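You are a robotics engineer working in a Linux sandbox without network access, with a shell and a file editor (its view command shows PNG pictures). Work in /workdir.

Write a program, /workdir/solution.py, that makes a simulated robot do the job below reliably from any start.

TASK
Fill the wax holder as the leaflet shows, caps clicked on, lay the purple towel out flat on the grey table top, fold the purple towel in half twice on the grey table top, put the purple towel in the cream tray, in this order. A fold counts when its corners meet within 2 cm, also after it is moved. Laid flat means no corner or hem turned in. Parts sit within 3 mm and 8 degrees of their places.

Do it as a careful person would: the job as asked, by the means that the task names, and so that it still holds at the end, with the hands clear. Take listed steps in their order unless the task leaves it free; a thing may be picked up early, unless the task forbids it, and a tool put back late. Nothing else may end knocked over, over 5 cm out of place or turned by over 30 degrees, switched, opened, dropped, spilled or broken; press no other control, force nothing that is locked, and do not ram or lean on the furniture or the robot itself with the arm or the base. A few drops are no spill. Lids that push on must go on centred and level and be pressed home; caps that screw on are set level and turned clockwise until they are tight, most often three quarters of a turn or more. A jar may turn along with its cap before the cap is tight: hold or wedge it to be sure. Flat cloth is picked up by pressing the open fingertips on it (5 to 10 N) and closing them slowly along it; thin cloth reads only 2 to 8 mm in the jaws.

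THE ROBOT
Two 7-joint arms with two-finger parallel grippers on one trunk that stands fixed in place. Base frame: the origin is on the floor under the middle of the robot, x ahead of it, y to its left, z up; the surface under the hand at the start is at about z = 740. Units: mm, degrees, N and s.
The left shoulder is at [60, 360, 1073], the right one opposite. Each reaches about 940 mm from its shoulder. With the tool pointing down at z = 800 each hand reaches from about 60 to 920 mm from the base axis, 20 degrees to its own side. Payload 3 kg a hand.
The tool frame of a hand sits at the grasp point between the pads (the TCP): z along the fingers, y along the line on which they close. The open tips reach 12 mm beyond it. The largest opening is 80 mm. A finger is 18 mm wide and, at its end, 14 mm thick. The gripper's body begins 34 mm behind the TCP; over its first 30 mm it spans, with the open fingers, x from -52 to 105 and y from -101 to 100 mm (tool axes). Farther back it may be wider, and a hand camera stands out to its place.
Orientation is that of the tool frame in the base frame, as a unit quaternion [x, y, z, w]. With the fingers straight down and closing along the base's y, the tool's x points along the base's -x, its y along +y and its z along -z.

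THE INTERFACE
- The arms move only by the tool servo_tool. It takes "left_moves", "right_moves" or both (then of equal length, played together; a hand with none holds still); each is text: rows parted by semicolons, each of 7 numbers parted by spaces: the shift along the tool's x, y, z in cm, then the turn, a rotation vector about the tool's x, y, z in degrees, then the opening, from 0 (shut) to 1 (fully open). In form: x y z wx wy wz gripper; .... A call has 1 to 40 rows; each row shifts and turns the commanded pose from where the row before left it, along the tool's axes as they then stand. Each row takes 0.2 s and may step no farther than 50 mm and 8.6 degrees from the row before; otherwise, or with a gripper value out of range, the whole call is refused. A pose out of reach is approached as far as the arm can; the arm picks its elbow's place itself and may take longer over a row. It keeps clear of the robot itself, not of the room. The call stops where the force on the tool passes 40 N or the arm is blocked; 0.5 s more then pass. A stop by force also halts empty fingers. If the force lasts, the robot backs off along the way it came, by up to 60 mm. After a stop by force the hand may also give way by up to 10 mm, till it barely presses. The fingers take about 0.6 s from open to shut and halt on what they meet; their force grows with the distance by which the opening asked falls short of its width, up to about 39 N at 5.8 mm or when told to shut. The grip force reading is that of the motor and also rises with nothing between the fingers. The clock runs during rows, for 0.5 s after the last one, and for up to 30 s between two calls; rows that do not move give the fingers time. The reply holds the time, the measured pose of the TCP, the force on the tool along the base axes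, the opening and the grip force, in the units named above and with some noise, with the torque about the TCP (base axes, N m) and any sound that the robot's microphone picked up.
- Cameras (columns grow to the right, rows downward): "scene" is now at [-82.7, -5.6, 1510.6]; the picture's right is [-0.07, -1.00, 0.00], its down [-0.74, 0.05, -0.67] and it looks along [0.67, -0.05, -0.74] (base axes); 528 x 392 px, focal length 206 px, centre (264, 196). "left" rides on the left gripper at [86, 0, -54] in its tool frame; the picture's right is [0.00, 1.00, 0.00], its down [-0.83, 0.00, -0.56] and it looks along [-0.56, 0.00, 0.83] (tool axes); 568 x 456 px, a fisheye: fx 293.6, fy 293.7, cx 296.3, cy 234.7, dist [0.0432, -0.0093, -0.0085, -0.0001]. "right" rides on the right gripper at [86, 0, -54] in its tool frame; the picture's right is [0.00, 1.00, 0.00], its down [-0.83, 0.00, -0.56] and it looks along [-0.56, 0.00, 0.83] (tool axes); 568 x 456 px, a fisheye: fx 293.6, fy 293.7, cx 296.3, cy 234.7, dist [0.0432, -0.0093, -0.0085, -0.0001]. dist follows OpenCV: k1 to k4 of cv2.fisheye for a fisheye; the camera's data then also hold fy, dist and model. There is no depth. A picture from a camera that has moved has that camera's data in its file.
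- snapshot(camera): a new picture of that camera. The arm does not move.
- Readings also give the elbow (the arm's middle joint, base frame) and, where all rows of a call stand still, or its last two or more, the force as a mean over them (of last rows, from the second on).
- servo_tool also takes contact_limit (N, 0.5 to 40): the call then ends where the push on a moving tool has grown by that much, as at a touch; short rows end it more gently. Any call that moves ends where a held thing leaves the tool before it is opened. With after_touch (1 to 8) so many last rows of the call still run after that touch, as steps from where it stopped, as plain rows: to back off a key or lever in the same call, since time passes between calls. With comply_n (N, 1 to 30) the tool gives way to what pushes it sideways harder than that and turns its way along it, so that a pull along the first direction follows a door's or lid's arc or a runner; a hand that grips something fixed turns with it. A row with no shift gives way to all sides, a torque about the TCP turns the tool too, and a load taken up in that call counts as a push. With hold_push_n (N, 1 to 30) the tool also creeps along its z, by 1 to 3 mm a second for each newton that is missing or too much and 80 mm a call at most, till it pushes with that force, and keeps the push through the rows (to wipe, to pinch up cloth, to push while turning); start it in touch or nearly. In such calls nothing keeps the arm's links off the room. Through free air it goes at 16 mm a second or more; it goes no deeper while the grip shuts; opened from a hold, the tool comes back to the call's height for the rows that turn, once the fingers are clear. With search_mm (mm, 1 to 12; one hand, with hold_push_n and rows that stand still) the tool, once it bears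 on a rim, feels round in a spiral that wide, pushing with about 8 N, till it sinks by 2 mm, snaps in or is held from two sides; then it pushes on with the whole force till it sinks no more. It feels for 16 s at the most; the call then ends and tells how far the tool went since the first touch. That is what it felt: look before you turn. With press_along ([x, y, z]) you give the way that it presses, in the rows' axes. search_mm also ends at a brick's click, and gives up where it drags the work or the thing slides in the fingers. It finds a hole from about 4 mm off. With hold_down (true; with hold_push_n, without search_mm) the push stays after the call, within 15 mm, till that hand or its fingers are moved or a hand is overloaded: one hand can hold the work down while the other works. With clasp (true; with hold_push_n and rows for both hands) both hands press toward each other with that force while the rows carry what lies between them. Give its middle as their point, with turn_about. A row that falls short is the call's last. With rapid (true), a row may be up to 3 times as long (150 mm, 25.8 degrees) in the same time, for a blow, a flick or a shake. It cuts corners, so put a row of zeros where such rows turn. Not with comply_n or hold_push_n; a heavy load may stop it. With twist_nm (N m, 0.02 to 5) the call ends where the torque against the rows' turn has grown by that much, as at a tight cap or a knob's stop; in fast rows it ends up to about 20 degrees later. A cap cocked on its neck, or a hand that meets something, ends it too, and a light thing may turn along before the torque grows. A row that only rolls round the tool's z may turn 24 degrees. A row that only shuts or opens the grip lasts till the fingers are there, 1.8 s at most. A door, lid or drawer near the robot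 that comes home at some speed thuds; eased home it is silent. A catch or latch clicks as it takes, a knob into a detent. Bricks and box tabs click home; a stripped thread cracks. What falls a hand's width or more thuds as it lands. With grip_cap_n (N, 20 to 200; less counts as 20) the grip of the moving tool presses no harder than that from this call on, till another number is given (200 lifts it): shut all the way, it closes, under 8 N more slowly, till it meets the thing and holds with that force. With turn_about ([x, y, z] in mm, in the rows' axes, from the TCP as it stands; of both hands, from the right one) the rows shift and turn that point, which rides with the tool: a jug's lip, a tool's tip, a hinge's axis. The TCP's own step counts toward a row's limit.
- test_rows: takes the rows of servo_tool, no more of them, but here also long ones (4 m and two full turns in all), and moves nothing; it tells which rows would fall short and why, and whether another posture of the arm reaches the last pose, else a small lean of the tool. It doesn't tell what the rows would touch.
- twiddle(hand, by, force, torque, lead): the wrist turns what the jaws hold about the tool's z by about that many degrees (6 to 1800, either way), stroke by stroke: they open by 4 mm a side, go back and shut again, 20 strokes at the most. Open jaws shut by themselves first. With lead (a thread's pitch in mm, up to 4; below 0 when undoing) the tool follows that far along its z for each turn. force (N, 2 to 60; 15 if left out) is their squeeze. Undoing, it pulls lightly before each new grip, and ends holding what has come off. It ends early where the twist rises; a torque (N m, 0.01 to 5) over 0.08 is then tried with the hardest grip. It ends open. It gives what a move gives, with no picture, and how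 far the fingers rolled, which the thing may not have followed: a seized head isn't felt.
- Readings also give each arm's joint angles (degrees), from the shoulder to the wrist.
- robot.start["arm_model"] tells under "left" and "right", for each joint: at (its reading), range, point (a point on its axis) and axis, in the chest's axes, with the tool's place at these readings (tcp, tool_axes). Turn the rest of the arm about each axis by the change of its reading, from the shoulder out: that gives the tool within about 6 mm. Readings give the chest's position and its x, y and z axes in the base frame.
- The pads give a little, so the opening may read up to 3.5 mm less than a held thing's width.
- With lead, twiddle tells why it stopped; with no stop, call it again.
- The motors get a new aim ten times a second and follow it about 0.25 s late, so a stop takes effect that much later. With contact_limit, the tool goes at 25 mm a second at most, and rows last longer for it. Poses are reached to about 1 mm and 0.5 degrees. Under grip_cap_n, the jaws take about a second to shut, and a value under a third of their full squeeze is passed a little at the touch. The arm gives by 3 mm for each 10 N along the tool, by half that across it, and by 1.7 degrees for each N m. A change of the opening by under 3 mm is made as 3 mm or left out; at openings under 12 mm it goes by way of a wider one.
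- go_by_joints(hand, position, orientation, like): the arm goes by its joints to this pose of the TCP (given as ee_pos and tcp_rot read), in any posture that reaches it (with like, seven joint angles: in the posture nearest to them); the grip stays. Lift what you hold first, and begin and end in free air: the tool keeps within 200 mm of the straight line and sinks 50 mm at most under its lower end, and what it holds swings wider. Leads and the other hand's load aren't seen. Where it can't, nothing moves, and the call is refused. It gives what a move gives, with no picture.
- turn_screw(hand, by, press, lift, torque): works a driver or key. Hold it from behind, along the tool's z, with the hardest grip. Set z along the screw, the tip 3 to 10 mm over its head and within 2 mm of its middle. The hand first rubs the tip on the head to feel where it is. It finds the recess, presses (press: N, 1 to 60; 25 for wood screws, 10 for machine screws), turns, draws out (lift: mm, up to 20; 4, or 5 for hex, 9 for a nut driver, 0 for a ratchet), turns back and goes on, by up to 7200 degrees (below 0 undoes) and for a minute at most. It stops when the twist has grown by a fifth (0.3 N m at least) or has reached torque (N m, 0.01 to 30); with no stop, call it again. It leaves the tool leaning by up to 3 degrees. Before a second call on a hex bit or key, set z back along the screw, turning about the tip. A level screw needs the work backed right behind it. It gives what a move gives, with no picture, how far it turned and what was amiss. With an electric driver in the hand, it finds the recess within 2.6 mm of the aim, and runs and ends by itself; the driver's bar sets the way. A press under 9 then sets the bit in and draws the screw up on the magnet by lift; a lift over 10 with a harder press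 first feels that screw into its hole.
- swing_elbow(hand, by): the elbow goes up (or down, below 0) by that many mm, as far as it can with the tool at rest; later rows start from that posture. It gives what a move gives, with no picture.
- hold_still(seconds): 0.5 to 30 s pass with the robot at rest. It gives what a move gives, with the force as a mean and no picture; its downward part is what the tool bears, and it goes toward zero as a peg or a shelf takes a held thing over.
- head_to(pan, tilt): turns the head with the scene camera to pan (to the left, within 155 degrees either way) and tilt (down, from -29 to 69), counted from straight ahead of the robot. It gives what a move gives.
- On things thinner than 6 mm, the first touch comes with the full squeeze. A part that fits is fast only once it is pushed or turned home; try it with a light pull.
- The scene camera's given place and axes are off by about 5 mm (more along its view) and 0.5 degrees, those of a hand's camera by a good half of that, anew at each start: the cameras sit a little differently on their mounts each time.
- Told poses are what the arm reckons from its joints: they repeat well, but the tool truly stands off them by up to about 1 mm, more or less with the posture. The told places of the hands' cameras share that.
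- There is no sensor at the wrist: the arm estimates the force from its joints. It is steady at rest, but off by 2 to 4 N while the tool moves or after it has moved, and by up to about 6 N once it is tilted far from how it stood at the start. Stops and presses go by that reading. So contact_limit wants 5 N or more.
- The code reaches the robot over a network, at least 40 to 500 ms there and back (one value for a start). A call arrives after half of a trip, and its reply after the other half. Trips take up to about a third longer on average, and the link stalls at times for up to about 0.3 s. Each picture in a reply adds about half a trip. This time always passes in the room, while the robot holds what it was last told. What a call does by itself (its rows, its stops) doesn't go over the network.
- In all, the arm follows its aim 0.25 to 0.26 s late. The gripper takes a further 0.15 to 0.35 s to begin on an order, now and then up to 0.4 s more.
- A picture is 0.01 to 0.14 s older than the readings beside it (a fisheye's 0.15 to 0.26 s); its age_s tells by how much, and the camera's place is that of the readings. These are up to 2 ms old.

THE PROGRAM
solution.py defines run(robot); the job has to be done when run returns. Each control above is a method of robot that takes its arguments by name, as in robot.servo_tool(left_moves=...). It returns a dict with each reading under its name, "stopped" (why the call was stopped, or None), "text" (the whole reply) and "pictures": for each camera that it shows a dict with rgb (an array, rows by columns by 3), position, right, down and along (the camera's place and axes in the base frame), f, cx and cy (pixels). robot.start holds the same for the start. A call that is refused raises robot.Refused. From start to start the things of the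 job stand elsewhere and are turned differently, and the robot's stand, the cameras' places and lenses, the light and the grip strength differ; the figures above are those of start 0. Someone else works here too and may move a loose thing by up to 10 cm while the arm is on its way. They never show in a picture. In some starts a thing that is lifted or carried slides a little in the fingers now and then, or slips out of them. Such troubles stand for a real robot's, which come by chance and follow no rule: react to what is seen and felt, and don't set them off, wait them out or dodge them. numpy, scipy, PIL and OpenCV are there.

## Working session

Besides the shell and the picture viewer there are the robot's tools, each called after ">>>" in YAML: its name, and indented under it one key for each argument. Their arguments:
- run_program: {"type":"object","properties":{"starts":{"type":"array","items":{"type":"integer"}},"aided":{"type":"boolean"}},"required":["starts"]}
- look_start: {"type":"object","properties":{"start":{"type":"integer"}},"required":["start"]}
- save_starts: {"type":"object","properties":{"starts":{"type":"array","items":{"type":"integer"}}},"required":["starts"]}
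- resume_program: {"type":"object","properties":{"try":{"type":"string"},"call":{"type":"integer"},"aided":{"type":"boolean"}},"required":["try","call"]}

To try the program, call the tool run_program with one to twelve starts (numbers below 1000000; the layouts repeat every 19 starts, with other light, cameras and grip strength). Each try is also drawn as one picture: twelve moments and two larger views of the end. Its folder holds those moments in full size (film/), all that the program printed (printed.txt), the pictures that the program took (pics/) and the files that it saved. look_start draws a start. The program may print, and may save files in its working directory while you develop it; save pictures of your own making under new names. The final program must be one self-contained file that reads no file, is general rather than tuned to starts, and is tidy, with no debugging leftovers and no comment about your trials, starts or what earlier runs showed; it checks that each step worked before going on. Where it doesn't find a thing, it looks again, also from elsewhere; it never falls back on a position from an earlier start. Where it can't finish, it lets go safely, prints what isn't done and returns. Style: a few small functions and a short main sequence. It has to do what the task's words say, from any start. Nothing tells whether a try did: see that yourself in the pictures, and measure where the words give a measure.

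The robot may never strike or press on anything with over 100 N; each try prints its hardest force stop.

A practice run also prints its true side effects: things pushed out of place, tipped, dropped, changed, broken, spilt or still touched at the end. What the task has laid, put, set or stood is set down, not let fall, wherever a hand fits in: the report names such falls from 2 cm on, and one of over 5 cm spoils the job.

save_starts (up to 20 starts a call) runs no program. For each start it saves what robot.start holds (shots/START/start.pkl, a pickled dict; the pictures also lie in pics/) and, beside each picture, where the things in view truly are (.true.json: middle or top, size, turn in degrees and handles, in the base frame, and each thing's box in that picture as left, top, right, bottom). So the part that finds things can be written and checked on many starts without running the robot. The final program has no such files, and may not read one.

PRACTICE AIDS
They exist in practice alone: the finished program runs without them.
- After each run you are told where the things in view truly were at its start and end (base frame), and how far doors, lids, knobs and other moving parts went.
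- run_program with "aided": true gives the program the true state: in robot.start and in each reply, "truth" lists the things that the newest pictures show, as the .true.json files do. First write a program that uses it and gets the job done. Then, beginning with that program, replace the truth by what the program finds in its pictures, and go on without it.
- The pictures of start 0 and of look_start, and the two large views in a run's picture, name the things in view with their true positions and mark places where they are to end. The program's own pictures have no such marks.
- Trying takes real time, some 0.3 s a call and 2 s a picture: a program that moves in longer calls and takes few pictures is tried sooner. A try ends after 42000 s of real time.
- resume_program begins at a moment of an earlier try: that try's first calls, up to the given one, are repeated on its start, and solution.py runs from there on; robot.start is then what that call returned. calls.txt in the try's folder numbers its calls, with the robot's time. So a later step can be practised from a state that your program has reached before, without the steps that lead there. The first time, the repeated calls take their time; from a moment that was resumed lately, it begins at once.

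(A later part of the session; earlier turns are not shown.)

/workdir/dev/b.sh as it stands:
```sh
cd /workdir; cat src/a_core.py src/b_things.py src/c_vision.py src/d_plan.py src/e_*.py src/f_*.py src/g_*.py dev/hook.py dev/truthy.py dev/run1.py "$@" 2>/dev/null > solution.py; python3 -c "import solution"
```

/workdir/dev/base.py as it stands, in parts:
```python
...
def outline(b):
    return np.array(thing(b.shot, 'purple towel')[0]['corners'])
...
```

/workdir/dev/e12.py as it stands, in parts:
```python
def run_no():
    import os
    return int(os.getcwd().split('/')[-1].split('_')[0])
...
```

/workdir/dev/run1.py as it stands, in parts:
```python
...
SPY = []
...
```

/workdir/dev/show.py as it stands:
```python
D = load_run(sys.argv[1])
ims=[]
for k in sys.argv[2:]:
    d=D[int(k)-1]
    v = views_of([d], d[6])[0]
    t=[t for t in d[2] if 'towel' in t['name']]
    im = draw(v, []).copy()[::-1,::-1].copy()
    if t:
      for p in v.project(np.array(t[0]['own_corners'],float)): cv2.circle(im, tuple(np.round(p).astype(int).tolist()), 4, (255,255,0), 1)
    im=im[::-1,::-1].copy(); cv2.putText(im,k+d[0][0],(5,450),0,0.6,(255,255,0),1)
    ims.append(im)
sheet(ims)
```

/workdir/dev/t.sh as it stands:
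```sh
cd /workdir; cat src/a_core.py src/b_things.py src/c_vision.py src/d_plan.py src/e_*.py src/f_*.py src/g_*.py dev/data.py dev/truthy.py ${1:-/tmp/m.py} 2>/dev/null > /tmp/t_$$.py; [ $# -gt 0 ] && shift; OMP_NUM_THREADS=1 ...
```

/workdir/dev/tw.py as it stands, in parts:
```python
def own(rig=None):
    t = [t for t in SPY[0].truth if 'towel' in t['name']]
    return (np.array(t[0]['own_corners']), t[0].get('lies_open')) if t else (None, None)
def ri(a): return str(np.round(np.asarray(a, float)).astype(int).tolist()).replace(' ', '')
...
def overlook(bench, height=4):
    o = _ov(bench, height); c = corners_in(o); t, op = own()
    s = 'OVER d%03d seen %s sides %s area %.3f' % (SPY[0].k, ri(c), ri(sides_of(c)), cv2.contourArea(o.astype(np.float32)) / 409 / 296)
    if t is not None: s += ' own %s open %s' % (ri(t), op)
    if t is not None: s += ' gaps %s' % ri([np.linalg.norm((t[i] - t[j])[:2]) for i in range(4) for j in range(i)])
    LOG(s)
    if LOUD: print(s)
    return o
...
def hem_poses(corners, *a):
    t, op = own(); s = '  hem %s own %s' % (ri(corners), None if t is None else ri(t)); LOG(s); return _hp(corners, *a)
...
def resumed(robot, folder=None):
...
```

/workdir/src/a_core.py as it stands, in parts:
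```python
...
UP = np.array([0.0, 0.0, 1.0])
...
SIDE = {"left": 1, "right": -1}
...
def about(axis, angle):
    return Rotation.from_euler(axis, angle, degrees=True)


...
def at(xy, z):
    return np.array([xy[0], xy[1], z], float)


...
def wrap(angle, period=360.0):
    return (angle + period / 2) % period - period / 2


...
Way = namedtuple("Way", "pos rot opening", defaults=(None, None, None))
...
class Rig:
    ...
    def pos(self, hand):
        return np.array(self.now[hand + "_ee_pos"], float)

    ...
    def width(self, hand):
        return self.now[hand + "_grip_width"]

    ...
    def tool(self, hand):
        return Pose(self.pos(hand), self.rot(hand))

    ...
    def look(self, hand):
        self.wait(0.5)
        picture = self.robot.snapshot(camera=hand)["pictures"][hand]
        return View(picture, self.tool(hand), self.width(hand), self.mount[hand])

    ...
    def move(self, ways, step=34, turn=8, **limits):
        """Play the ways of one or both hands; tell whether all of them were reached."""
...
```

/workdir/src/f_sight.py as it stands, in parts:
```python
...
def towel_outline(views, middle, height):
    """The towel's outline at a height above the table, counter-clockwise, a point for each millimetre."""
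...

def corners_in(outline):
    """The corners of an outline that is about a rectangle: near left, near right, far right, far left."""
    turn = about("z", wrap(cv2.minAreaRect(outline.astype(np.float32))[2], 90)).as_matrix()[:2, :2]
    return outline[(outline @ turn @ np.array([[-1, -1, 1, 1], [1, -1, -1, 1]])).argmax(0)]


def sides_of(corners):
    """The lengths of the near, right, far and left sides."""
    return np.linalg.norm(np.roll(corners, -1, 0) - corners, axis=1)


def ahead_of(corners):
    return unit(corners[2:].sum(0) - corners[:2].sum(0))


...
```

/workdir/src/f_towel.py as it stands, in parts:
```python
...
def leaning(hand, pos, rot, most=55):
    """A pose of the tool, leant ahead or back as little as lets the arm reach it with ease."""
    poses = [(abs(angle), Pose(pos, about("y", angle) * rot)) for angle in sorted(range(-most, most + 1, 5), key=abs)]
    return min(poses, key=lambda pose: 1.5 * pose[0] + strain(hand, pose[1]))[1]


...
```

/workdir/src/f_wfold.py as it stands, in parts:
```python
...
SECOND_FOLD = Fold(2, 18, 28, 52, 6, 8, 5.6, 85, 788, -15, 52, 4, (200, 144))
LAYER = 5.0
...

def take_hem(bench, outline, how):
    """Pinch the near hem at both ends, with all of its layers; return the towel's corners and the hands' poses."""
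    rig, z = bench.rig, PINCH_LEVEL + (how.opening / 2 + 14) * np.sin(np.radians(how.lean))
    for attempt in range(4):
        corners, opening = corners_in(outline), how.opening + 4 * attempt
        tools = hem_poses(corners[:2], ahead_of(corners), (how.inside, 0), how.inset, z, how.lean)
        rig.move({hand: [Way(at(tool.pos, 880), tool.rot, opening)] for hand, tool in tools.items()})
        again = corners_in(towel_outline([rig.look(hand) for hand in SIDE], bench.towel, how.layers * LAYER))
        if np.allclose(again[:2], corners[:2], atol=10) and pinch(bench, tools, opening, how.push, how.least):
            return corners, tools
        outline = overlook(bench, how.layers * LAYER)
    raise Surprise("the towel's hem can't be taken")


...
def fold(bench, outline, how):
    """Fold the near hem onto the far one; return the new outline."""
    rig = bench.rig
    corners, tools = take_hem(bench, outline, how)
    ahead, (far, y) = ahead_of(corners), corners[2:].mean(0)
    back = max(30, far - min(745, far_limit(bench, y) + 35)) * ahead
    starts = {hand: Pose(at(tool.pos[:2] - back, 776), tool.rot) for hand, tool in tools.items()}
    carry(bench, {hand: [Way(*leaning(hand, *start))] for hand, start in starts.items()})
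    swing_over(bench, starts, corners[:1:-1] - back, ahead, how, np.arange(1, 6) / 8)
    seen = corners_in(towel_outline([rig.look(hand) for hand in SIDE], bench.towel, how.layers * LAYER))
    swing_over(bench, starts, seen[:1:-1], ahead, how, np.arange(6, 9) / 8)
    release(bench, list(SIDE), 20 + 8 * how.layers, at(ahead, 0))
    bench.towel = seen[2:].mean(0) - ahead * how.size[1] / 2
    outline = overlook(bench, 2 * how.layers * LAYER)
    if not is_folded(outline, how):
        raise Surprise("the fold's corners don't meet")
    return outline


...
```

```bash
cd /workdir && python3 - <<'EOF'
s=open('src/f_sight.py').read()
old=s[s.index("def corners_in(outline):"):s.index("def sides_of(corners):")]
new='''def corners_in(outline):
    """Where the outermost edges of about a rectangle meet: near left, near right, far right, far left."""
    turn, corners = about("z", wrap(cv2.minAreaRect(outline.astype(np.float32))[2], 90)).as_matrix()[:2, :2], []
    for signs in ([-1, 1], [-1, -1], [1, -1], [1, 1]):
        points = outline @ turn * signs
        close = np.linalg.norm(points - points[points.sum(1).argmax()], axis=1) < 25
        corners.append(turn @ (points[close].max(0) * signs))
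    return np.array(corners)


'''
open('src/f_sight.py','w').write(s.replace(old,new))
s=open('src/f_wfold.py').read()
s=s.replace('''def take_hem(bench, outline, how):''','''def corners_below(bench, layers):
    """The towel's corners, each as the hand on its side sees it."""
    left, right = (corners_in(towel_outline([bench.rig.look(hand)], bench.towel, layers * LAYER)) for hand in SIDE)
    return np.array([left[0], right[1], right[2], left[3]])


def take_hem(bench, outline, how):''')
s=s.replace('''        again = corners_in(towel_outline([rig.look(hand) for hand in SIDE], bench.towel, how.layers * LAYER))
        if np.allclose(again[:2], corners[:2], atol=10) and pinch(bench, tools, opening, how.push, how.least):
''','''        near = corners_below(bench, how.layers)[:2]
        tools = hem_poses(near, ahead_of(corners), (how.inside, 0), how.inset, z, how.lean)
        if np.allclose(near, corners[:2], atol=15) and pinch(bench, tools, opening, how.push, how.least):
''')
s=s.replace('''    seen = corners_in(towel_outline([rig.look(hand) for hand in SIDE], bench.towel, how.layers * LAYER))
''','''    seen = corners_below(bench, how.layers)
''')
open('src/f_wfold.py','w').write(s)
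EOF
cat > dev/x9.py <<'EOF'
def show(bench, tag):
    bench.rig.look('left'); t = own()[0]; p = bench.rig.pos('left')
    print('  %-6s d%03d hand %s w %.1f own-hand %s' % (tag, SPY[0].k, ri(p), bench.rig.width('left'), ri(t[ORD] - at(p, 740))))
def release(bench, hands, opening, onward=np.zeros(3)):
    rig = bench.rig; show(bench, 'end')
    P = {h: rig.tool(h) for h in hands}
    def go(stops): rig.move({hand: [Way(*leaning(hand, P[hand].pos + by * onward + lift * UP, P[hand].rot, 20 * (lift > 0)), opening) for by, lift in stops] for hand in hands}, step=20)
    go([(opening / 2, 0)] * 3); show(bench, 'open')
    go([(opening / 2, 12), (55, 20)]); show(bench, 'brush')
    go([(55, 85)]); show(bench, 'up')
_pi = pinch
def pinch(bench, *a):
    r = _pi(bench, *a); show(bench, 'pinch'); return r
ORD = []
def run(robot):
    bench = resumed(robot); bench.towel = np.array([565, 0.])
    o = overlook(bench, 10); pre = own()[0]
    far = np.argsort(-pre[:, 0])[:2]; near = np.argsort(pre[:, 0])[:2]
    ob, ib = sorted(far, key=lambda i: pre[i, 2]); ot, it = sorted(near, key=lambda i: pre[i, 2]); ORD[:] = [ob, ib, it, ot]
    print('pre', ri(pre[ORD]), ri(corners_in(o)))
    o = fold(bench, o, SECOND_FOLD); print(ri(sides_of(corners_in(o))))
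EOF
sh dev/b.sh dev/tw.py dev/fl.py dev/x9.py
```

```text
(no output)
```

>>> resume_program:
  try: "049_start171"
  call: 517
  aided: true

```text
start 171: the program ran to its end; ended at 1004 s after 41 calls; force stops 0; side effects: none; picture: runs/065_start171/film.png
truly, at the start (base frame, mm): wooden holder middle [481.0, 319.0, 757.0], turned -90.0 degrees; yellow wax cartridge middle [759.0, 122.0, 800.0], turned 152.0 degrees; pink wax cartridge middle [592.0, 348.0, 800.0], turned -95.0 degrees; green oil bottle middle [751.0, 357.0, 788.0], turned -103.0 degrees; blue talc shaker middle [667.0, 192.0, 780.0], turned 85.0 degrees; cartridge cap middle [614.0, 282.0, 753.0], turned -4.0 degrees; cartridge cap middle [600.0, 142.0, 753.0], turned -19.0 degrees; talc cap middle [625.0, 460.0, 748.0], turned -159.0 degrees; purple towel middle [575.0, -109.0, 766.0], its own corners [[517.0, -181.0, 743.0], [609.0, -105.0, 742.0], [653.0, 21.0, 756.0], [438.0, -98.0, 744.0]], 27% lying open; grey table top top [760.0, -50.0, 740.0], turned -90.0 degrees; cream tray inside top [565.0, -385.0, 744.0], turned -90.0 degrees; cream tray middle [565.0, -385.0, 754.0], turned -90.0 degrees; waxing leaflet middle [933.0, 91.0, 873.0], turned -82.0 degrees
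truly, at the end (base frame, mm): wooden holder middle [481.0, 319.0, 757.0], turned -90.0 degrees; yellow wax cartridge middle [514.0, 355.0, 806.0], turned 90.0 degrees; pink wax cartridge middle [514.0, 283.0, 806.0], turned -90.0 degrees; green oil bottle middle [454.0, 354.0, 794.0], turned -59.0 degrees; blue talc shaker middle [456.0, 282.0, 786.0], turned -179.0 degrees; cartridge cap middle [514.0, 355.0, 859.0], turned 90.0 degrees; cartridge cap middle [514.0, 283.0, 859.0], turned -90.0 degrees; talc cap middle [456.0, 282.0, 825.0], turned -33.0 degrees; purple towel middle [608.0, 5.0, 753.0], its own corners [[672.0, 103.0, 748.0], [686.0, 109.0, 753.0], [671.0, 107.0, 764.0], [664.0, 106.0, 743.0]], 27% lying open; grey table top top [760.0, -50.0, 740.0], turned -90.0 degrees; cream tray inside top [565.0, -385.0, 744.0], turned -90.0 degrees; waxing leaflet middle [933.0, 91.0, 873.0], turned -82.0 degrees; cream tray middle [565.0, -385.0, 754.0], turned -90.0 degrees
pre [[697,116,743],[708,116,752],[431,99,756],[421,94,747]] [[420,97],[428,-110],[723,-86],[711,117]]
  pinch  d005 hand [438,71,778] w 7.8 own-hand [[253,37,3],[262,34,12],[-8,22,56],[-5,21,36]]
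  end    d008 hand [623,79,788] w 7.8 own-hand [[39,27,3],[48,24,12],[-1,22,67],[-6,21,48]]
  open   d009 hand [640,81,787] w 35.9 own-hand [[24,25,3],[32,22,11],[18,20,60],[11,20,56]]
  brush  d010 hand [677,83,808] w 35.9 own-hand [[-13,23,3],[-5,20,8],[9,26,13],[-6,24,24]]
  up     d011 hand [677,84,872] w 35.9 own-hand [[-13,22,3],[-5,19,8],[9,25,13],[-6,23,24]]
F2 w[7.8, 14.3] pre far[11,0] near[10,5] | L254 seen[11,1] mid[9,-3] end[-40,-26] moved[2,0] | ib,it,ot [[8,-3],[22,2],[7,1]] max 22
[212,146,210,158]
```

```bash
cd /workdir && sh dev/t.sh dev/show.py runs/065_start171 5 6 8 9 10 11
```

```text
(no output)
```

View /workdir/dev/a.png

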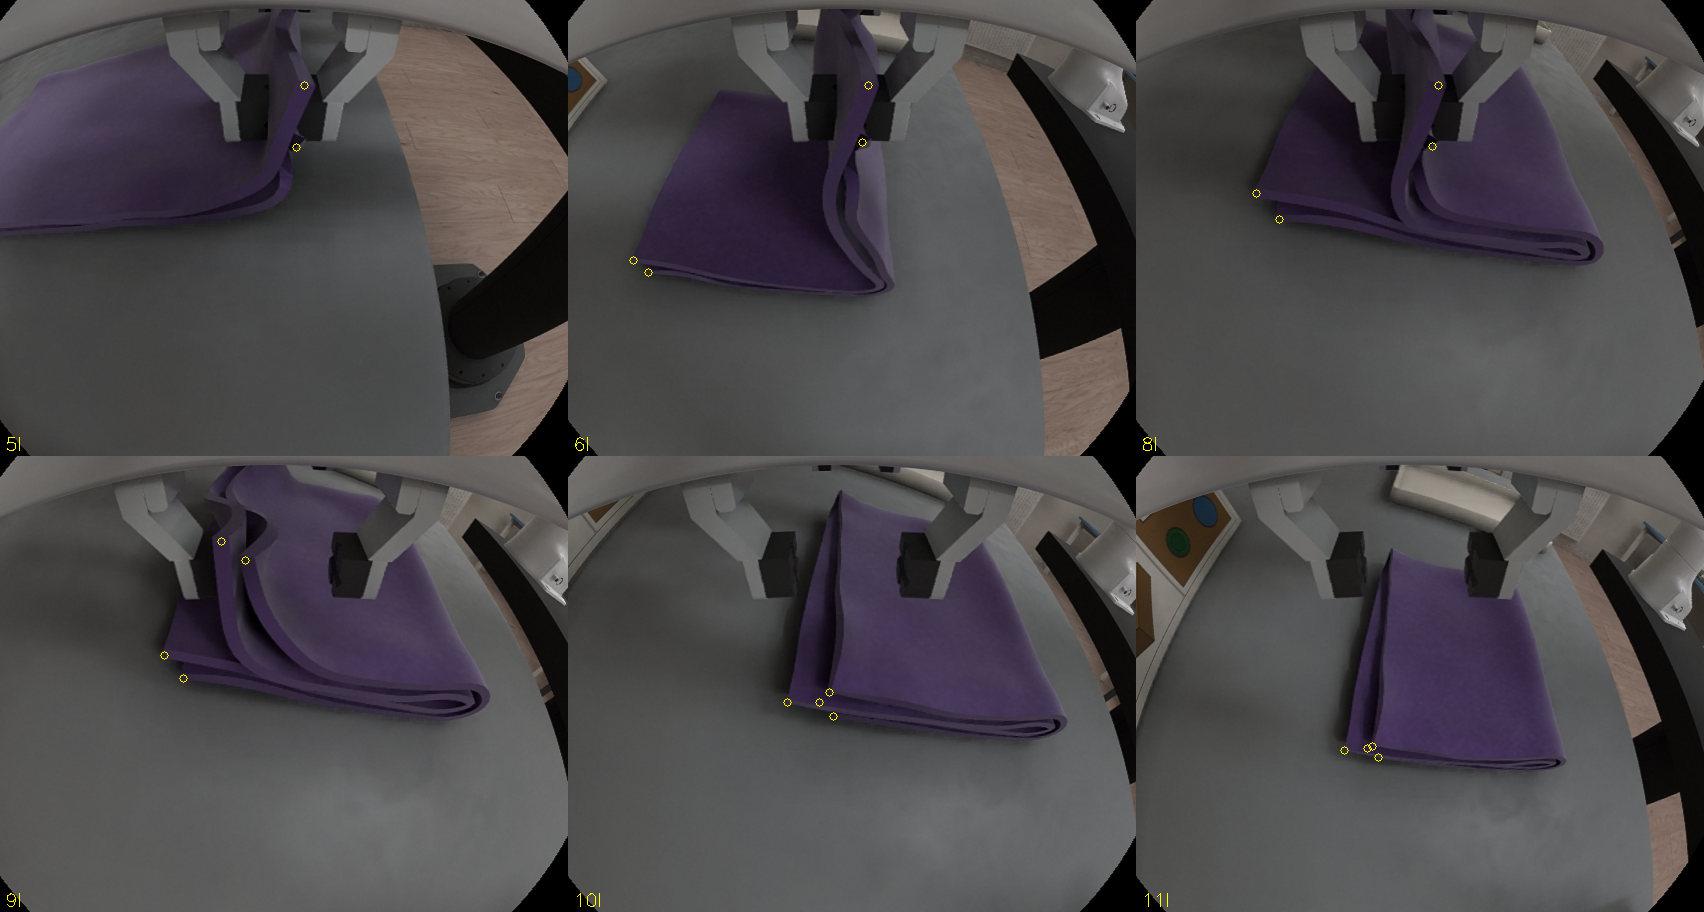

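```bash
cd /workdir && python3 - <<'EOF'
s=open('dev/x9.py').read()
s=s.replace("""    go([(opening / 2, 0)] * 3); show(bench, 'open')
    go([(opening / 2, 12), (55, 20)]); show(bench, 'brush')
    go([(55, 85)]); show(bench, 'up')""","""    go([(opening / 2, 0)] * 3 + [(opening / 2, 12), (55, 20), (55, 85)]); show(bench, 'up')""")
s=s.replace("o = fold(bench, o, SECOND_FOLD);","how = SECOND_FOLD._replace(**{66: dict(rise=55, short=56), 67: dict(rise=55, short=46), 68: dict(rise=40, short=56)}[run_no()]); print(how)\n    o = fold(bench, o, how);")
open('dev/x9.py','w').write(s)
EOF
sh dev/b.sh dev/tw.py dev/fl.py dev/x9.py
```

```text
(no output)
```

>>> resume_program:
  try: "049_start171"
  call: 517
  aided: true

```text
start 171: the program ran to its end; ended at 999 s after 35 calls; force stops 0; side effects: none; picture: runs/066_start171/film.png
truly, at the start (base frame, mm): wooden holder middle [481.0, 319.0, 757.0], turned -90.0 degrees; yellow wax cartridge middle [759.0, 122.0, 800.0], turned 152.0 degrees; pink wax cartridge middle [592.0, 348.0, 800.0], turned -95.0 degrees; green oil bottle middle [751.0, 357.0, 788.0], turned -103.0 degrees; blue talc shaker middle [667.0, 192.0, 780.0], turned 85.0 degrees; cartridge cap middle [614.0, 282.0, 753.0], turned -4.0 degrees; cartridge cap middle [600.0, 142.0, 753.0], turned -19.0 degrees; talc cap middle [625.0, 460.0, 748.0], turned -159.0 degrees; purple towel middle [575.0, -109.0, 766.0], its own corners [[517.0, -181.0, 743.0], [609.0, -105.0, 742.0], [653.0, 21.0, 756.0], [438.0, -98.0, 744.0]], 27% lying open; grey table top top [760.0, -50.0, 740.0], turned -90.0 degrees; cream tray inside top [565.0, -385.0, 744.0], turned -90.0 degrees; cream tray middle [565.0, -385.0, 754.0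], turned -90.0 degrees; waxing leaflet middle [933.0, 91.0, 873.0], turned -82.0 degrees
truly, at the end (base frame, mm): wooden holder middle [481.0, 319.0, 757.0], turned -90.0 degrees; yellow wax cartridge middle [514.0, 355.0, 806.0], turned 90.0 degrees; pink wax cartridge middle [514.0, 283.0, 806.0], turned -90.0 degrees; green oil bottle middle [454.0, 354.0, 794.0], turned -59.0 degrees; blue talc shaker middle [456.0, 282.0, 786.0], turned -179.0 degrees; cartridge cap middle [514.0, 355.0, 859.0], turned 90.0 degrees; cartridge cap middle [514.0, 283.0, 859.0], turned -90.0 degrees; talc cap middle [456.0, 282.0, 825.0], turned -33.0 degrees; purple towel middle [607.0, 4.0, 753.0], its own corners [[671.0, 103.0, 748.0], [685.0, 108.0, 752.0], [669.0, 106.0, 764.0], [663.0, 105.0, 743.0]], 27% lying open; grey table top top [760.0, -50.0, 740.0], turned -90.0 degrees; cream tray inside top [565.0, -385.0, 744.0], turned -90.0 degrees; waxing leaflet middle [933.0, 91.0, 873.0], turned -82.0 degrees; cream tray middle [565.0, -385.0, 754.0], turned -90.0 degrees
pre [[697,116,743],[708,116,752],[431,99,756],[421,94,747]] [[421,98],[428,-110],[723,-88],[712,117]]
Fold(layers=2, inside=18, inset=28, opening=52, lean=6, push=8, least=5.6, rise=55, end_height=788, end_lean=-15, short=56, aside=4, size=(200, 144))
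  pinch  d005 hand [438,72,777] w 7.8 own-hand [[253,35,3],[261,32,13],[-7,18,58],[-5,20,36]]
  end    d008 hand [619,80,788] w 7.8 own-hand [[43,25,3],[51,23,13],[1,19,69],[-5,20,48]]
  up     d009 hand [674,83,873] w 35.9 own-hand [[-11,22,3],[-3,20,8],[11,25,12],[-5,23,24]]
F2 w[7.8, 8.3] pre far[11,0] near[10,5] | L254 seen[11,2] mid[8,-2] end[-43,-25] moved[1,0] | ib,it,ot [[8,-2],[22,3],[6,1]] max 22
[210,146,210,157]
```

>>> resume_program:
  try: "049_start171"
  call: 517
  aided: true

```text
start 171: the program ran to its end; ended at 996 s after 35 calls; force stops 0; side effects: none; picture: runs/067_start171/film.png
truly, at the start (base frame, mm): wooden holder middle [481.0, 319.0, 757.0], turned -90.0 degrees; yellow wax cartridge middle [759.0, 122.0, 800.0], turned 152.0 degrees; pink wax cartridge middle [592.0, 348.0, 800.0], turned -95.0 degrees; green oil bottle middle [751.0, 357.0, 788.0], turned -103.0 degrees; blue talc shaker middle [667.0, 192.0, 780.0], turned 85.0 degrees; cartridge cap middle [614.0, 282.0, 753.0], turned -4.0 degrees; cartridge cap middle [600.0, 142.0, 753.0], turned -19.0 degrees; talc cap middle [625.0, 460.0, 748.0], turned -159.0 degrees; purple towel middle [575.0, -109.0, 766.0], its own corners [[517.0, -181.0, 743.0], [609.0, -105.0, 742.0], [653.0, 21.0, 756.0], [438.0, -98.0, 744.0]], 27% lying open; grey table top top [760.0, -50.0, 740.0], turned -90.0 degrees; cream tray inside top [565.0, -385.0, 744.0], turned -90.0 degrees; cream tray middle [565.0, -385.0, 754.0], turned -90.0 degrees; waxing leaflet middle [933.0, 91.0, 873.0], turned -82.0 degrees
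truly, at the end (base frame, mm): wooden holder middle [481.0, 319.0, 757.0], turned -90.0 degrees; yellow wax cartridge middle [514.0, 355.0, 806.0], turned 90.0 degrees; pink wax cartridge middle [514.0, 283.0, 806.0], turned -90.0 degrees; green oil bottle middle [454.0, 354.0, 794.0], turned -59.0 degrees; blue talc shaker middle [456.0, 282.0, 786.0], turned -179.0 degrees; cartridge cap middle [514.0, 355.0, 859.0], turned 90.0 degrees; cartridge cap middle [514.0, 283.0, 859.0], turned -90.0 degrees; talc cap middle [456.0, 282.0, 825.0], turned -33.0 degrees; purple towel middle [607.0, 6.0, 753.0], its own corners [[671.0, 105.0, 748.0], [687.0, 109.0, 753.0], [671.0, 108.0, 766.0], [663.0, 107.0, 743.0]], 27% lying open; grey table top top [760.0, -50.0, 740.0], turned -90.0 degrees; cream tray inside top [565.0, -385.0, 744.0], turned -90.0 degrees; waxing leaflet middle [933.0, 91.0, 873.0], turned -82.0 degrees; cream tray middle [565.0, -385.0, 754.0], turned -90.0 degrees
pre [[697,116,743],[708,116,752],[431,99,756],[421,94,747]] [[421,98],[428,-110],[723,-88],[712,117]]
Fold(layers=2, inside=18, inset=28, opening=52, lean=6, push=8, least=5.6, rise=55, end_height=788, end_lean=-15, short=46, aside=4, size=(200, 144))
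  pinch  d005 hand [438,72,777] w 7.3 own-hand [[252,37,3],[261,34,12],[-7,18,57],[-5,20,37]]
  end    d008 hand [628,83,787] w 7.3 own-hand [[34,24,3],[42,21,12],[0,19,68],[-5,19,48]]
  up     d009 hand [682,87,872] w 36.4 own-hand [[-19,20,3],[-11,18,8],[5,22,13],[-11,21,26]]
F2 w[7.3, 14.3] pre far[11,0] near[10,5] | L253 seen[11,2] mid[9,-3] end[-34,-23] moved[2,0] | ib,it,ot [[8,-2],[24,1],[8,1]] max 24
[210,146,210,156]
```

>>> resume_program:
  try: "049_start171"
  call: 517
  aided: true

```text
start 171: the program ran to its end; ended at 995 s after 35 calls; force stops 0; side effects: none; picture: runs/068_start171/film.png
truly, at the start (base frame, mm): wooden holder middle [481.0, 319.0, 757.0], turned -90.0 degrees; yellow wax cartridge middle [759.0, 122.0, 800.0], turned 152.0 degrees; pink wax cartridge middle [592.0, 348.0, 800.0], turned -95.0 degrees; green oil bottle middle [751.0, 357.0, 788.0], turned -103.0 degrees; blue talc shaker middle [667.0, 192.0, 780.0], turned 85.0 degrees; cartridge cap middle [614.0, 282.0, 753.0], turned -4.0 degrees; cartridge cap middle [600.0, 142.0, 753.0], turned -19.0 degrees; talc cap middle [625.0, 460.0, 748.0], turned -159.0 degrees; purple towel middle [575.0, -109.0, 766.0], its own corners [[517.0, -181.0, 743.0], [609.0, -105.0, 742.0], [653.0, 21.0, 756.0], [438.0, -98.0, 744.0]], 27% lying open; grey table top top [760.0, -50.0, 740.0], turned -90.0 degrees; cream tray inside top [565.0, -385.0, 744.0], turned -90.0 degrees; cream tray middle [565.0, -385.0, 754.0], turned -90.0 degrees; waxing leaflet middle [933.0, 91.0, 873.0], turned -82.0 degrees
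truly, at the end (base frame, mm): wooden holder middle [481.0, 319.0, 757.0], turned -90.0 degrees; yellow wax cartridge middle [514.0, 355.0, 806.0], turned 90.0 degrees; pink wax cartridge middle [514.0, 283.0, 806.0], turned -90.0 degrees; green oil bottle middle [454.0, 354.0, 794.0], turned -59.0 degrees; blue talc shaker middle [456.0, 282.0, 786.0], turned -179.0 degrees; cartridge cap middle [514.0, 355.0, 859.0], turned 90.0 degrees; cartridge cap middle [514.0, 283.0, 859.0], turned -90.0 degrees; talc cap middle [456.0, 282.0, 825.0], turned -33.0 degrees; purple towel middle [605.0, 7.0, 752.0], its own corners [[670.0, 106.0, 748.0], [678.0, 113.0, 752.0], [664.0, 109.0, 762.0], [662.0, 108.0, 743.0]], 28% lying open; grey table top top [760.0, -50.0, 740.0], turned -90.0 degrees; cream tray inside top [565.0, -385.0, 744.0], turned -90.0 degrees; waxing leaflet middle [933.0, 91.0, 873.0], turned -82.0 degrees; cream tray middle [565.0, -385.0, 754.0], turned -90.0 degrees
pre [[697,116,743],[708,116,752],[431,99,756],[421,94,747]] [[421,98],[428,-110],[723,-88],[712,117]]
Fold(layers=2, inside=18, inset=28, opening=52, lean=6, push=8, least=5.6, rise=40, end_height=788, end_lean=-15, short=56, aside=4, size=(200, 144))
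  pinch  d005 hand [437,71,777] w 8.1 own-hand [[253,38,3],[261,35,12],[-5,18,56],[-5,19,38]]
  end    d008 hand [617,84,788] w 7.8 own-hand [[44,24,3],[52,21,12],[4,19,67],[-4,19,51]]
  up     d009 hand [671,88,873] w 35.9 own-hand [[-9,20,3],[-1,18,8],[7,25,12],[-7,21,22]]
F2 w[7.8, 14.0] pre far[11,0] near[10,5] | L254 seen[10,3] mid[8,-3] end[-45,-23] moved[1,0] | ib,it,ot [[8,-2],[16,4],[2,1]] max 17
[207,146,208,156]
```

```bash
cd /workdir && sed -i 's/{66: .*}\[run_no/{69: dict(rise=40, short=64), 70: dict(rise=40, short=74), 71: dict(rise=25, short=58)}[run_no/' dev/x9.py && sh dev/b.sh dev/tw.py dev/fl.py dev/x9.py
```

```text
(no output)
```

>>> resume_program:
  try: "049_start171"
  call: 517
  aided: true

```text
start 171: the program ran to its end; ended at 999 s after 35 calls; force stops 0; side effects: none; picture: runs/069_start171/film.png
truly, at the start (base frame, mm): wooden holder middle [481.0, 319.0, 757.0], turned -90.0 degrees; yellow wax cartridge middle [759.0, 122.0, 800.0], turned 152.0 degrees; pink wax cartridge middle [592.0, 348.0, 800.0], turned -95.0 degrees; green oil bottle middle [751.0, 357.0, 788.0], turned -103.0 degrees; blue talc shaker middle [667.0, 192.0, 780.0], turned 85.0 degrees; cartridge cap middle [614.0, 282.0, 753.0], turned -4.0 degrees; cartridge cap middle [600.0, 142.0, 753.0], turned -19.0 degrees; talc cap middle [625.0, 460.0, 748.0], turned -159.0 degrees; purple towel middle [575.0, -109.0, 766.0], its own corners [[517.0, -181.0, 743.0], [609.0, -105.0, 742.0], [653.0, 21.0, 756.0], [438.0, -98.0, 744.0]], 27% lying open; grey table top top [760.0, -50.0, 740.0], turned -90.0 degrees; cream tray inside top [565.0, -385.0, 744.0], turned -90.0 degrees; cream tray middle [565.0, -385.0, 754.0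], turned -90.0 degrees; waxing leaflet middle [933.0, 91.0, 873.0], turned -82.0 degrees
truly, at the end (base frame, mm): wooden holder middle [481.0, 319.0, 757.0], turned -90.0 degrees; yellow wax cartridge middle [514.0, 355.0, 806.0], turned 90.0 degrees; pink wax cartridge middle [514.0, 283.0, 806.0], turned -90.0 degrees; green oil bottle middle [454.0, 354.0, 794.0], turned -59.0 degrees; blue talc shaker middle [456.0, 282.0, 786.0], turned -179.0 degrees; cartridge cap middle [514.0, 355.0, 859.0], turned 90.0 degrees; cartridge cap middle [514.0, 283.0, 859.0], turned -90.0 degrees; talc cap middle [456.0, 282.0, 825.0], turned -33.0 degrees; purple towel middle [601.0, 5.0, 751.0], its own corners [[670.0, 104.0, 749.0], [676.0, 107.0, 754.0], [659.0, 106.0, 766.0], [662.0, 106.0, 743.0]], 27% lying open; grey table top top [760.0, -50.0, 740.0], turned -90.0 degrees; cream tray inside top [565.0, -385.0, 744.0], turned -90.0 degrees; waxing leaflet middle [933.0, 91.0, 873.0], turned -82.0 degrees; cream tray middle [565.0, -385.0, 754.0], turned -90.0 degrees
pre [[697,116,743],[708,116,752],[431,99,756],[421,94,747]] [[421,98],[428,-110],[723,-88],[712,117]]
Fold(layers=2, inside=18, inset=28, opening=52, lean=6, push=8, least=5.6, rise=40, end_height=788, end_lean=-15, short=64, aside=4, size=(200, 144))
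  pinch  d005 hand [438,71,777] w 7.5 own-hand [[251,37,3],[260,34,12],[-7,21,56],[-5,19,37]]
  end    d008 hand [611,80,787] w 7.3 own-hand [[50,26,3],[59,24,12],[1,21,67],[-4,19,48]]
  up     d009 hand [666,84,873] w 36.4 own-hand [[-4,22,3],[4,20,9],[10,23,14],[-8,22,26]]
F2 w[7.5, 14.0] pre far[11,0] near[10,5] | L254 seen[12,2] mid[9,-2] end[-50,-25] moved[1,0] | ib,it,ot [[8,-2],[14,1],[-3,0]] max 17
[204,144,211,155]
```

>>> resume_program:
  try: "049_start171"
  call: 517
  aided: true

```text
start 171: the program ran to its end; ended at 997 s after 35 calls; force stops 0; side effects: none; picture: runs/070_start171/film.png
truly, at the start (base frame, mm): wooden holder middle [481.0, 319.0, 757.0], turned -90.0 degrees; yellow wax cartridge middle [759.0, 122.0, 800.0], turned 152.0 degrees; pink wax cartridge middle [592.0, 348.0, 800.0], turned -95.0 degrees; green oil bottle middle [751.0, 357.0, 788.0], turned -103.0 degrees; blue talc shaker middle [667.0, 192.0, 780.0], turned 85.0 degrees; cartridge cap middle [614.0, 282.0, 753.0], turned -4.0 degrees; cartridge cap middle [600.0, 142.0, 753.0], turned -19.0 degrees; talc cap middle [625.0, 460.0, 748.0], turned -159.0 degrees; purple towel middle [575.0, -109.0, 766.0], its own corners [[517.0, -181.0, 743.0], [609.0, -105.0, 742.0], [653.0, 21.0, 756.0], [438.0, -98.0, 744.0]], 27% lying open; grey table top top [760.0, -50.0, 740.0], turned -90.0 degrees; cream tray inside top [565.0, -385.0, 744.0], turned -90.0 degrees; cream tray middle [565.0, -385.0, 754.0], turned -90.0 degrees; waxing leaflet middle [933.0, 91.0, 873.0], turned -82.0 degrees
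truly, at the end (base frame, mm): wooden holder middle [481.0, 319.0, 757.0], turned -90.0 degrees; yellow wax cartridge middle [514.0, 355.0, 806.0], turned 90.0 degrees; pink wax cartridge middle [514.0, 283.0, 806.0], turned -90.0 degrees; green oil bottle middle [454.0, 354.0, 794.0], turned -59.0 degrees; blue talc shaker middle [456.0, 282.0, 786.0], turned -179.0 degrees; cartridge cap middle [514.0, 355.0, 859.0], turned 90.0 degrees; cartridge cap middle [514.0, 283.0, 859.0], turned -90.0 degrees; talc cap middle [456.0, 282.0, 825.0], turned -33.0 degrees; purple towel middle [598.0, 4.0, 752.0], its own corners [[671.0, 104.0, 749.0], [662.0, 111.0, 753.0], [648.0, 107.0, 762.0], [662.0, 106.0, 743.0]], 27% lying open; grey table top top [760.0, -50.0, 740.0], turned -90.0 degrees; cream tray inside top [565.0, -385.0, 744.0], turned -90.0 degrees; waxing leaflet middle [933.0, 91.0, 873.0], turned -82.0 degrees; cream tray middle [565.0, -385.0, 754.0], turned -90.0 degrees
pre [[697,116,743],[708,116,752],[431,99,756],[421,94,747]] [[421,97],[428,-110],[723,-88],[711,117]]
Fold(layers=2, inside=18, inset=28, opening=52, lean=6, push=8, least=5.6, rise=40, end_height=788, end_lean=-15, short=74, aside=4, size=(200, 144))
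  pinch  d005 hand [436,70,778] w 7.5 own-hand [[253,39,3],[262,37,12],[0,19,58],[-3,19,36]]
  end    d008 hand [600,80,787] w 7.3 own-hand [[62,26,3],[71,23,12],[7,21,65],[-3,19,47]]
  up     d009 hand [655,84,872] w 36.4 own-hand [[7,22,3],[16,20,9],[7,27,13],[-7,23,22]]
F2 w[7.5, 14.6] pre far[11,0] near[10,5] | L254 seen[11,3] mid[9,-3] end[-64,-24] moved[0,0] | ib,it,ot [[9,-2],[0,5],[-14,2]] max 23
[207,144,209,151]
```

>>> resume_program:
  try: "049_start171"
  call: 517
  aided: true

```text
start 171: the program ran to its end; ended at 1000 s after 35 calls; force stops 0; side effects: none; picture: runs/071_start171/film.png
truly, at the start (base frame, mm): wooden holder middle [481.0, 319.0, 757.0], turned -90.0 degrees; yellow wax cartridge middle [759.0, 122.0, 800.0], turned 152.0 degrees; pink wax cartridge middle [592.0, 348.0, 800.0], turned -95.0 degrees; green oil bottle middle [751.0, 357.0, 788.0], turned -103.0 degrees; blue talc shaker middle [667.0, 192.0, 780.0], turned 85.0 degrees; cartridge cap middle [614.0, 282.0, 753.0], turned -4.0 degrees; cartridge cap middle [600.0, 142.0, 753.0], turned -19.0 degrees; talc cap middle [625.0, 460.0, 748.0], turned -159.0 degrees; purple towel middle [575.0, -109.0, 766.0], its own corners [[517.0, -181.0, 743.0], [609.0, -105.0, 742.0], [653.0, 21.0, 756.0], [438.0, -98.0, 744.0]], 27% lying open; grey table top top [760.0, -50.0, 740.0], turned -90.0 degrees; cream tray inside top [565.0, -385.0, 744.0], turned -90.0 degrees; cream tray middle [565.0, -385.0, 754.0], turned -90.0 degrees; waxing leaflet middle [933.0, 91.0, 873.0], turned -82.0 degrees
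truly, at the end (base frame, mm): wooden holder middle [481.0, 319.0, 757.0], turned -90.0 degrees; yellow wax cartridge middle [514.0, 355.0, 806.0], turned 90.0 degrees; pink wax cartridge middle [514.0, 283.0, 806.0], turned -90.0 degrees; green oil bottle middle [454.0, 354.0, 794.0], turned -59.0 degrees; blue talc shaker middle [456.0, 282.0, 786.0], turned -179.0 degrees; cartridge cap middle [514.0, 355.0, 859.0], turned 90.0 degrees; cartridge cap middle [514.0, 283.0, 859.0], turned -90.0 degrees; talc cap middle [456.0, 282.0, 825.0], turned -33.0 degrees; purple towel middle [603.0, 4.0, 751.0], its own corners [[671.0, 102.0, 748.0], [677.0, 109.0, 753.0], [664.0, 104.0, 761.0], [662.0, 105.0, 743.0]], 27% lying open; grey table top top [760.0, -50.0, 740.0], turned -90.0 degrees; cream tray inside top [565.0, -385.0, 744.0], turned -90.0 degrees; waxing leaflet middle [933.0, 91.0, 873.0], turned -82.0 degrees; cream tray middle [565.0, -385.0, 754.0], turned -90.0 degrees
pre [[697,116,743],[708,116,752],[431,99,756],[421,94,747]] [[421,97],[428,-110],[723,-88],[711,117]]
Fold(layers=2, inside=18, inset=28, opening=52, lean=6, push=8, least=5.6, rise=25, end_height=788, end_lean=-15, short=58, aside=4, size=(200, 144))
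  pinch  d005 hand [437,70,777] w 7.8 own-hand [[252,38,3],[262,36,12],[-1,22,58],[-3,20,35]]
  end    d008 hand [618,80,788] w 7.5 own-hand [[43,24,3],[53,22,13],[8,22,66],[-3,18,47]]
  up     d009 hand [673,86,873] w 35.6 own-hand [[-11,19,3],[-2,16,8],[4,23,13],[-9,18,21]]
F2 w[7.8, 12.0] pre far[11,0] near[10,5] | L253 seen[13,4] mid[10,-3] end[-44,-24] moved[1,0] | ib,it,ot [[9,-3],[15,4],[2,-1]] max 16
[204,147,206,155]
```

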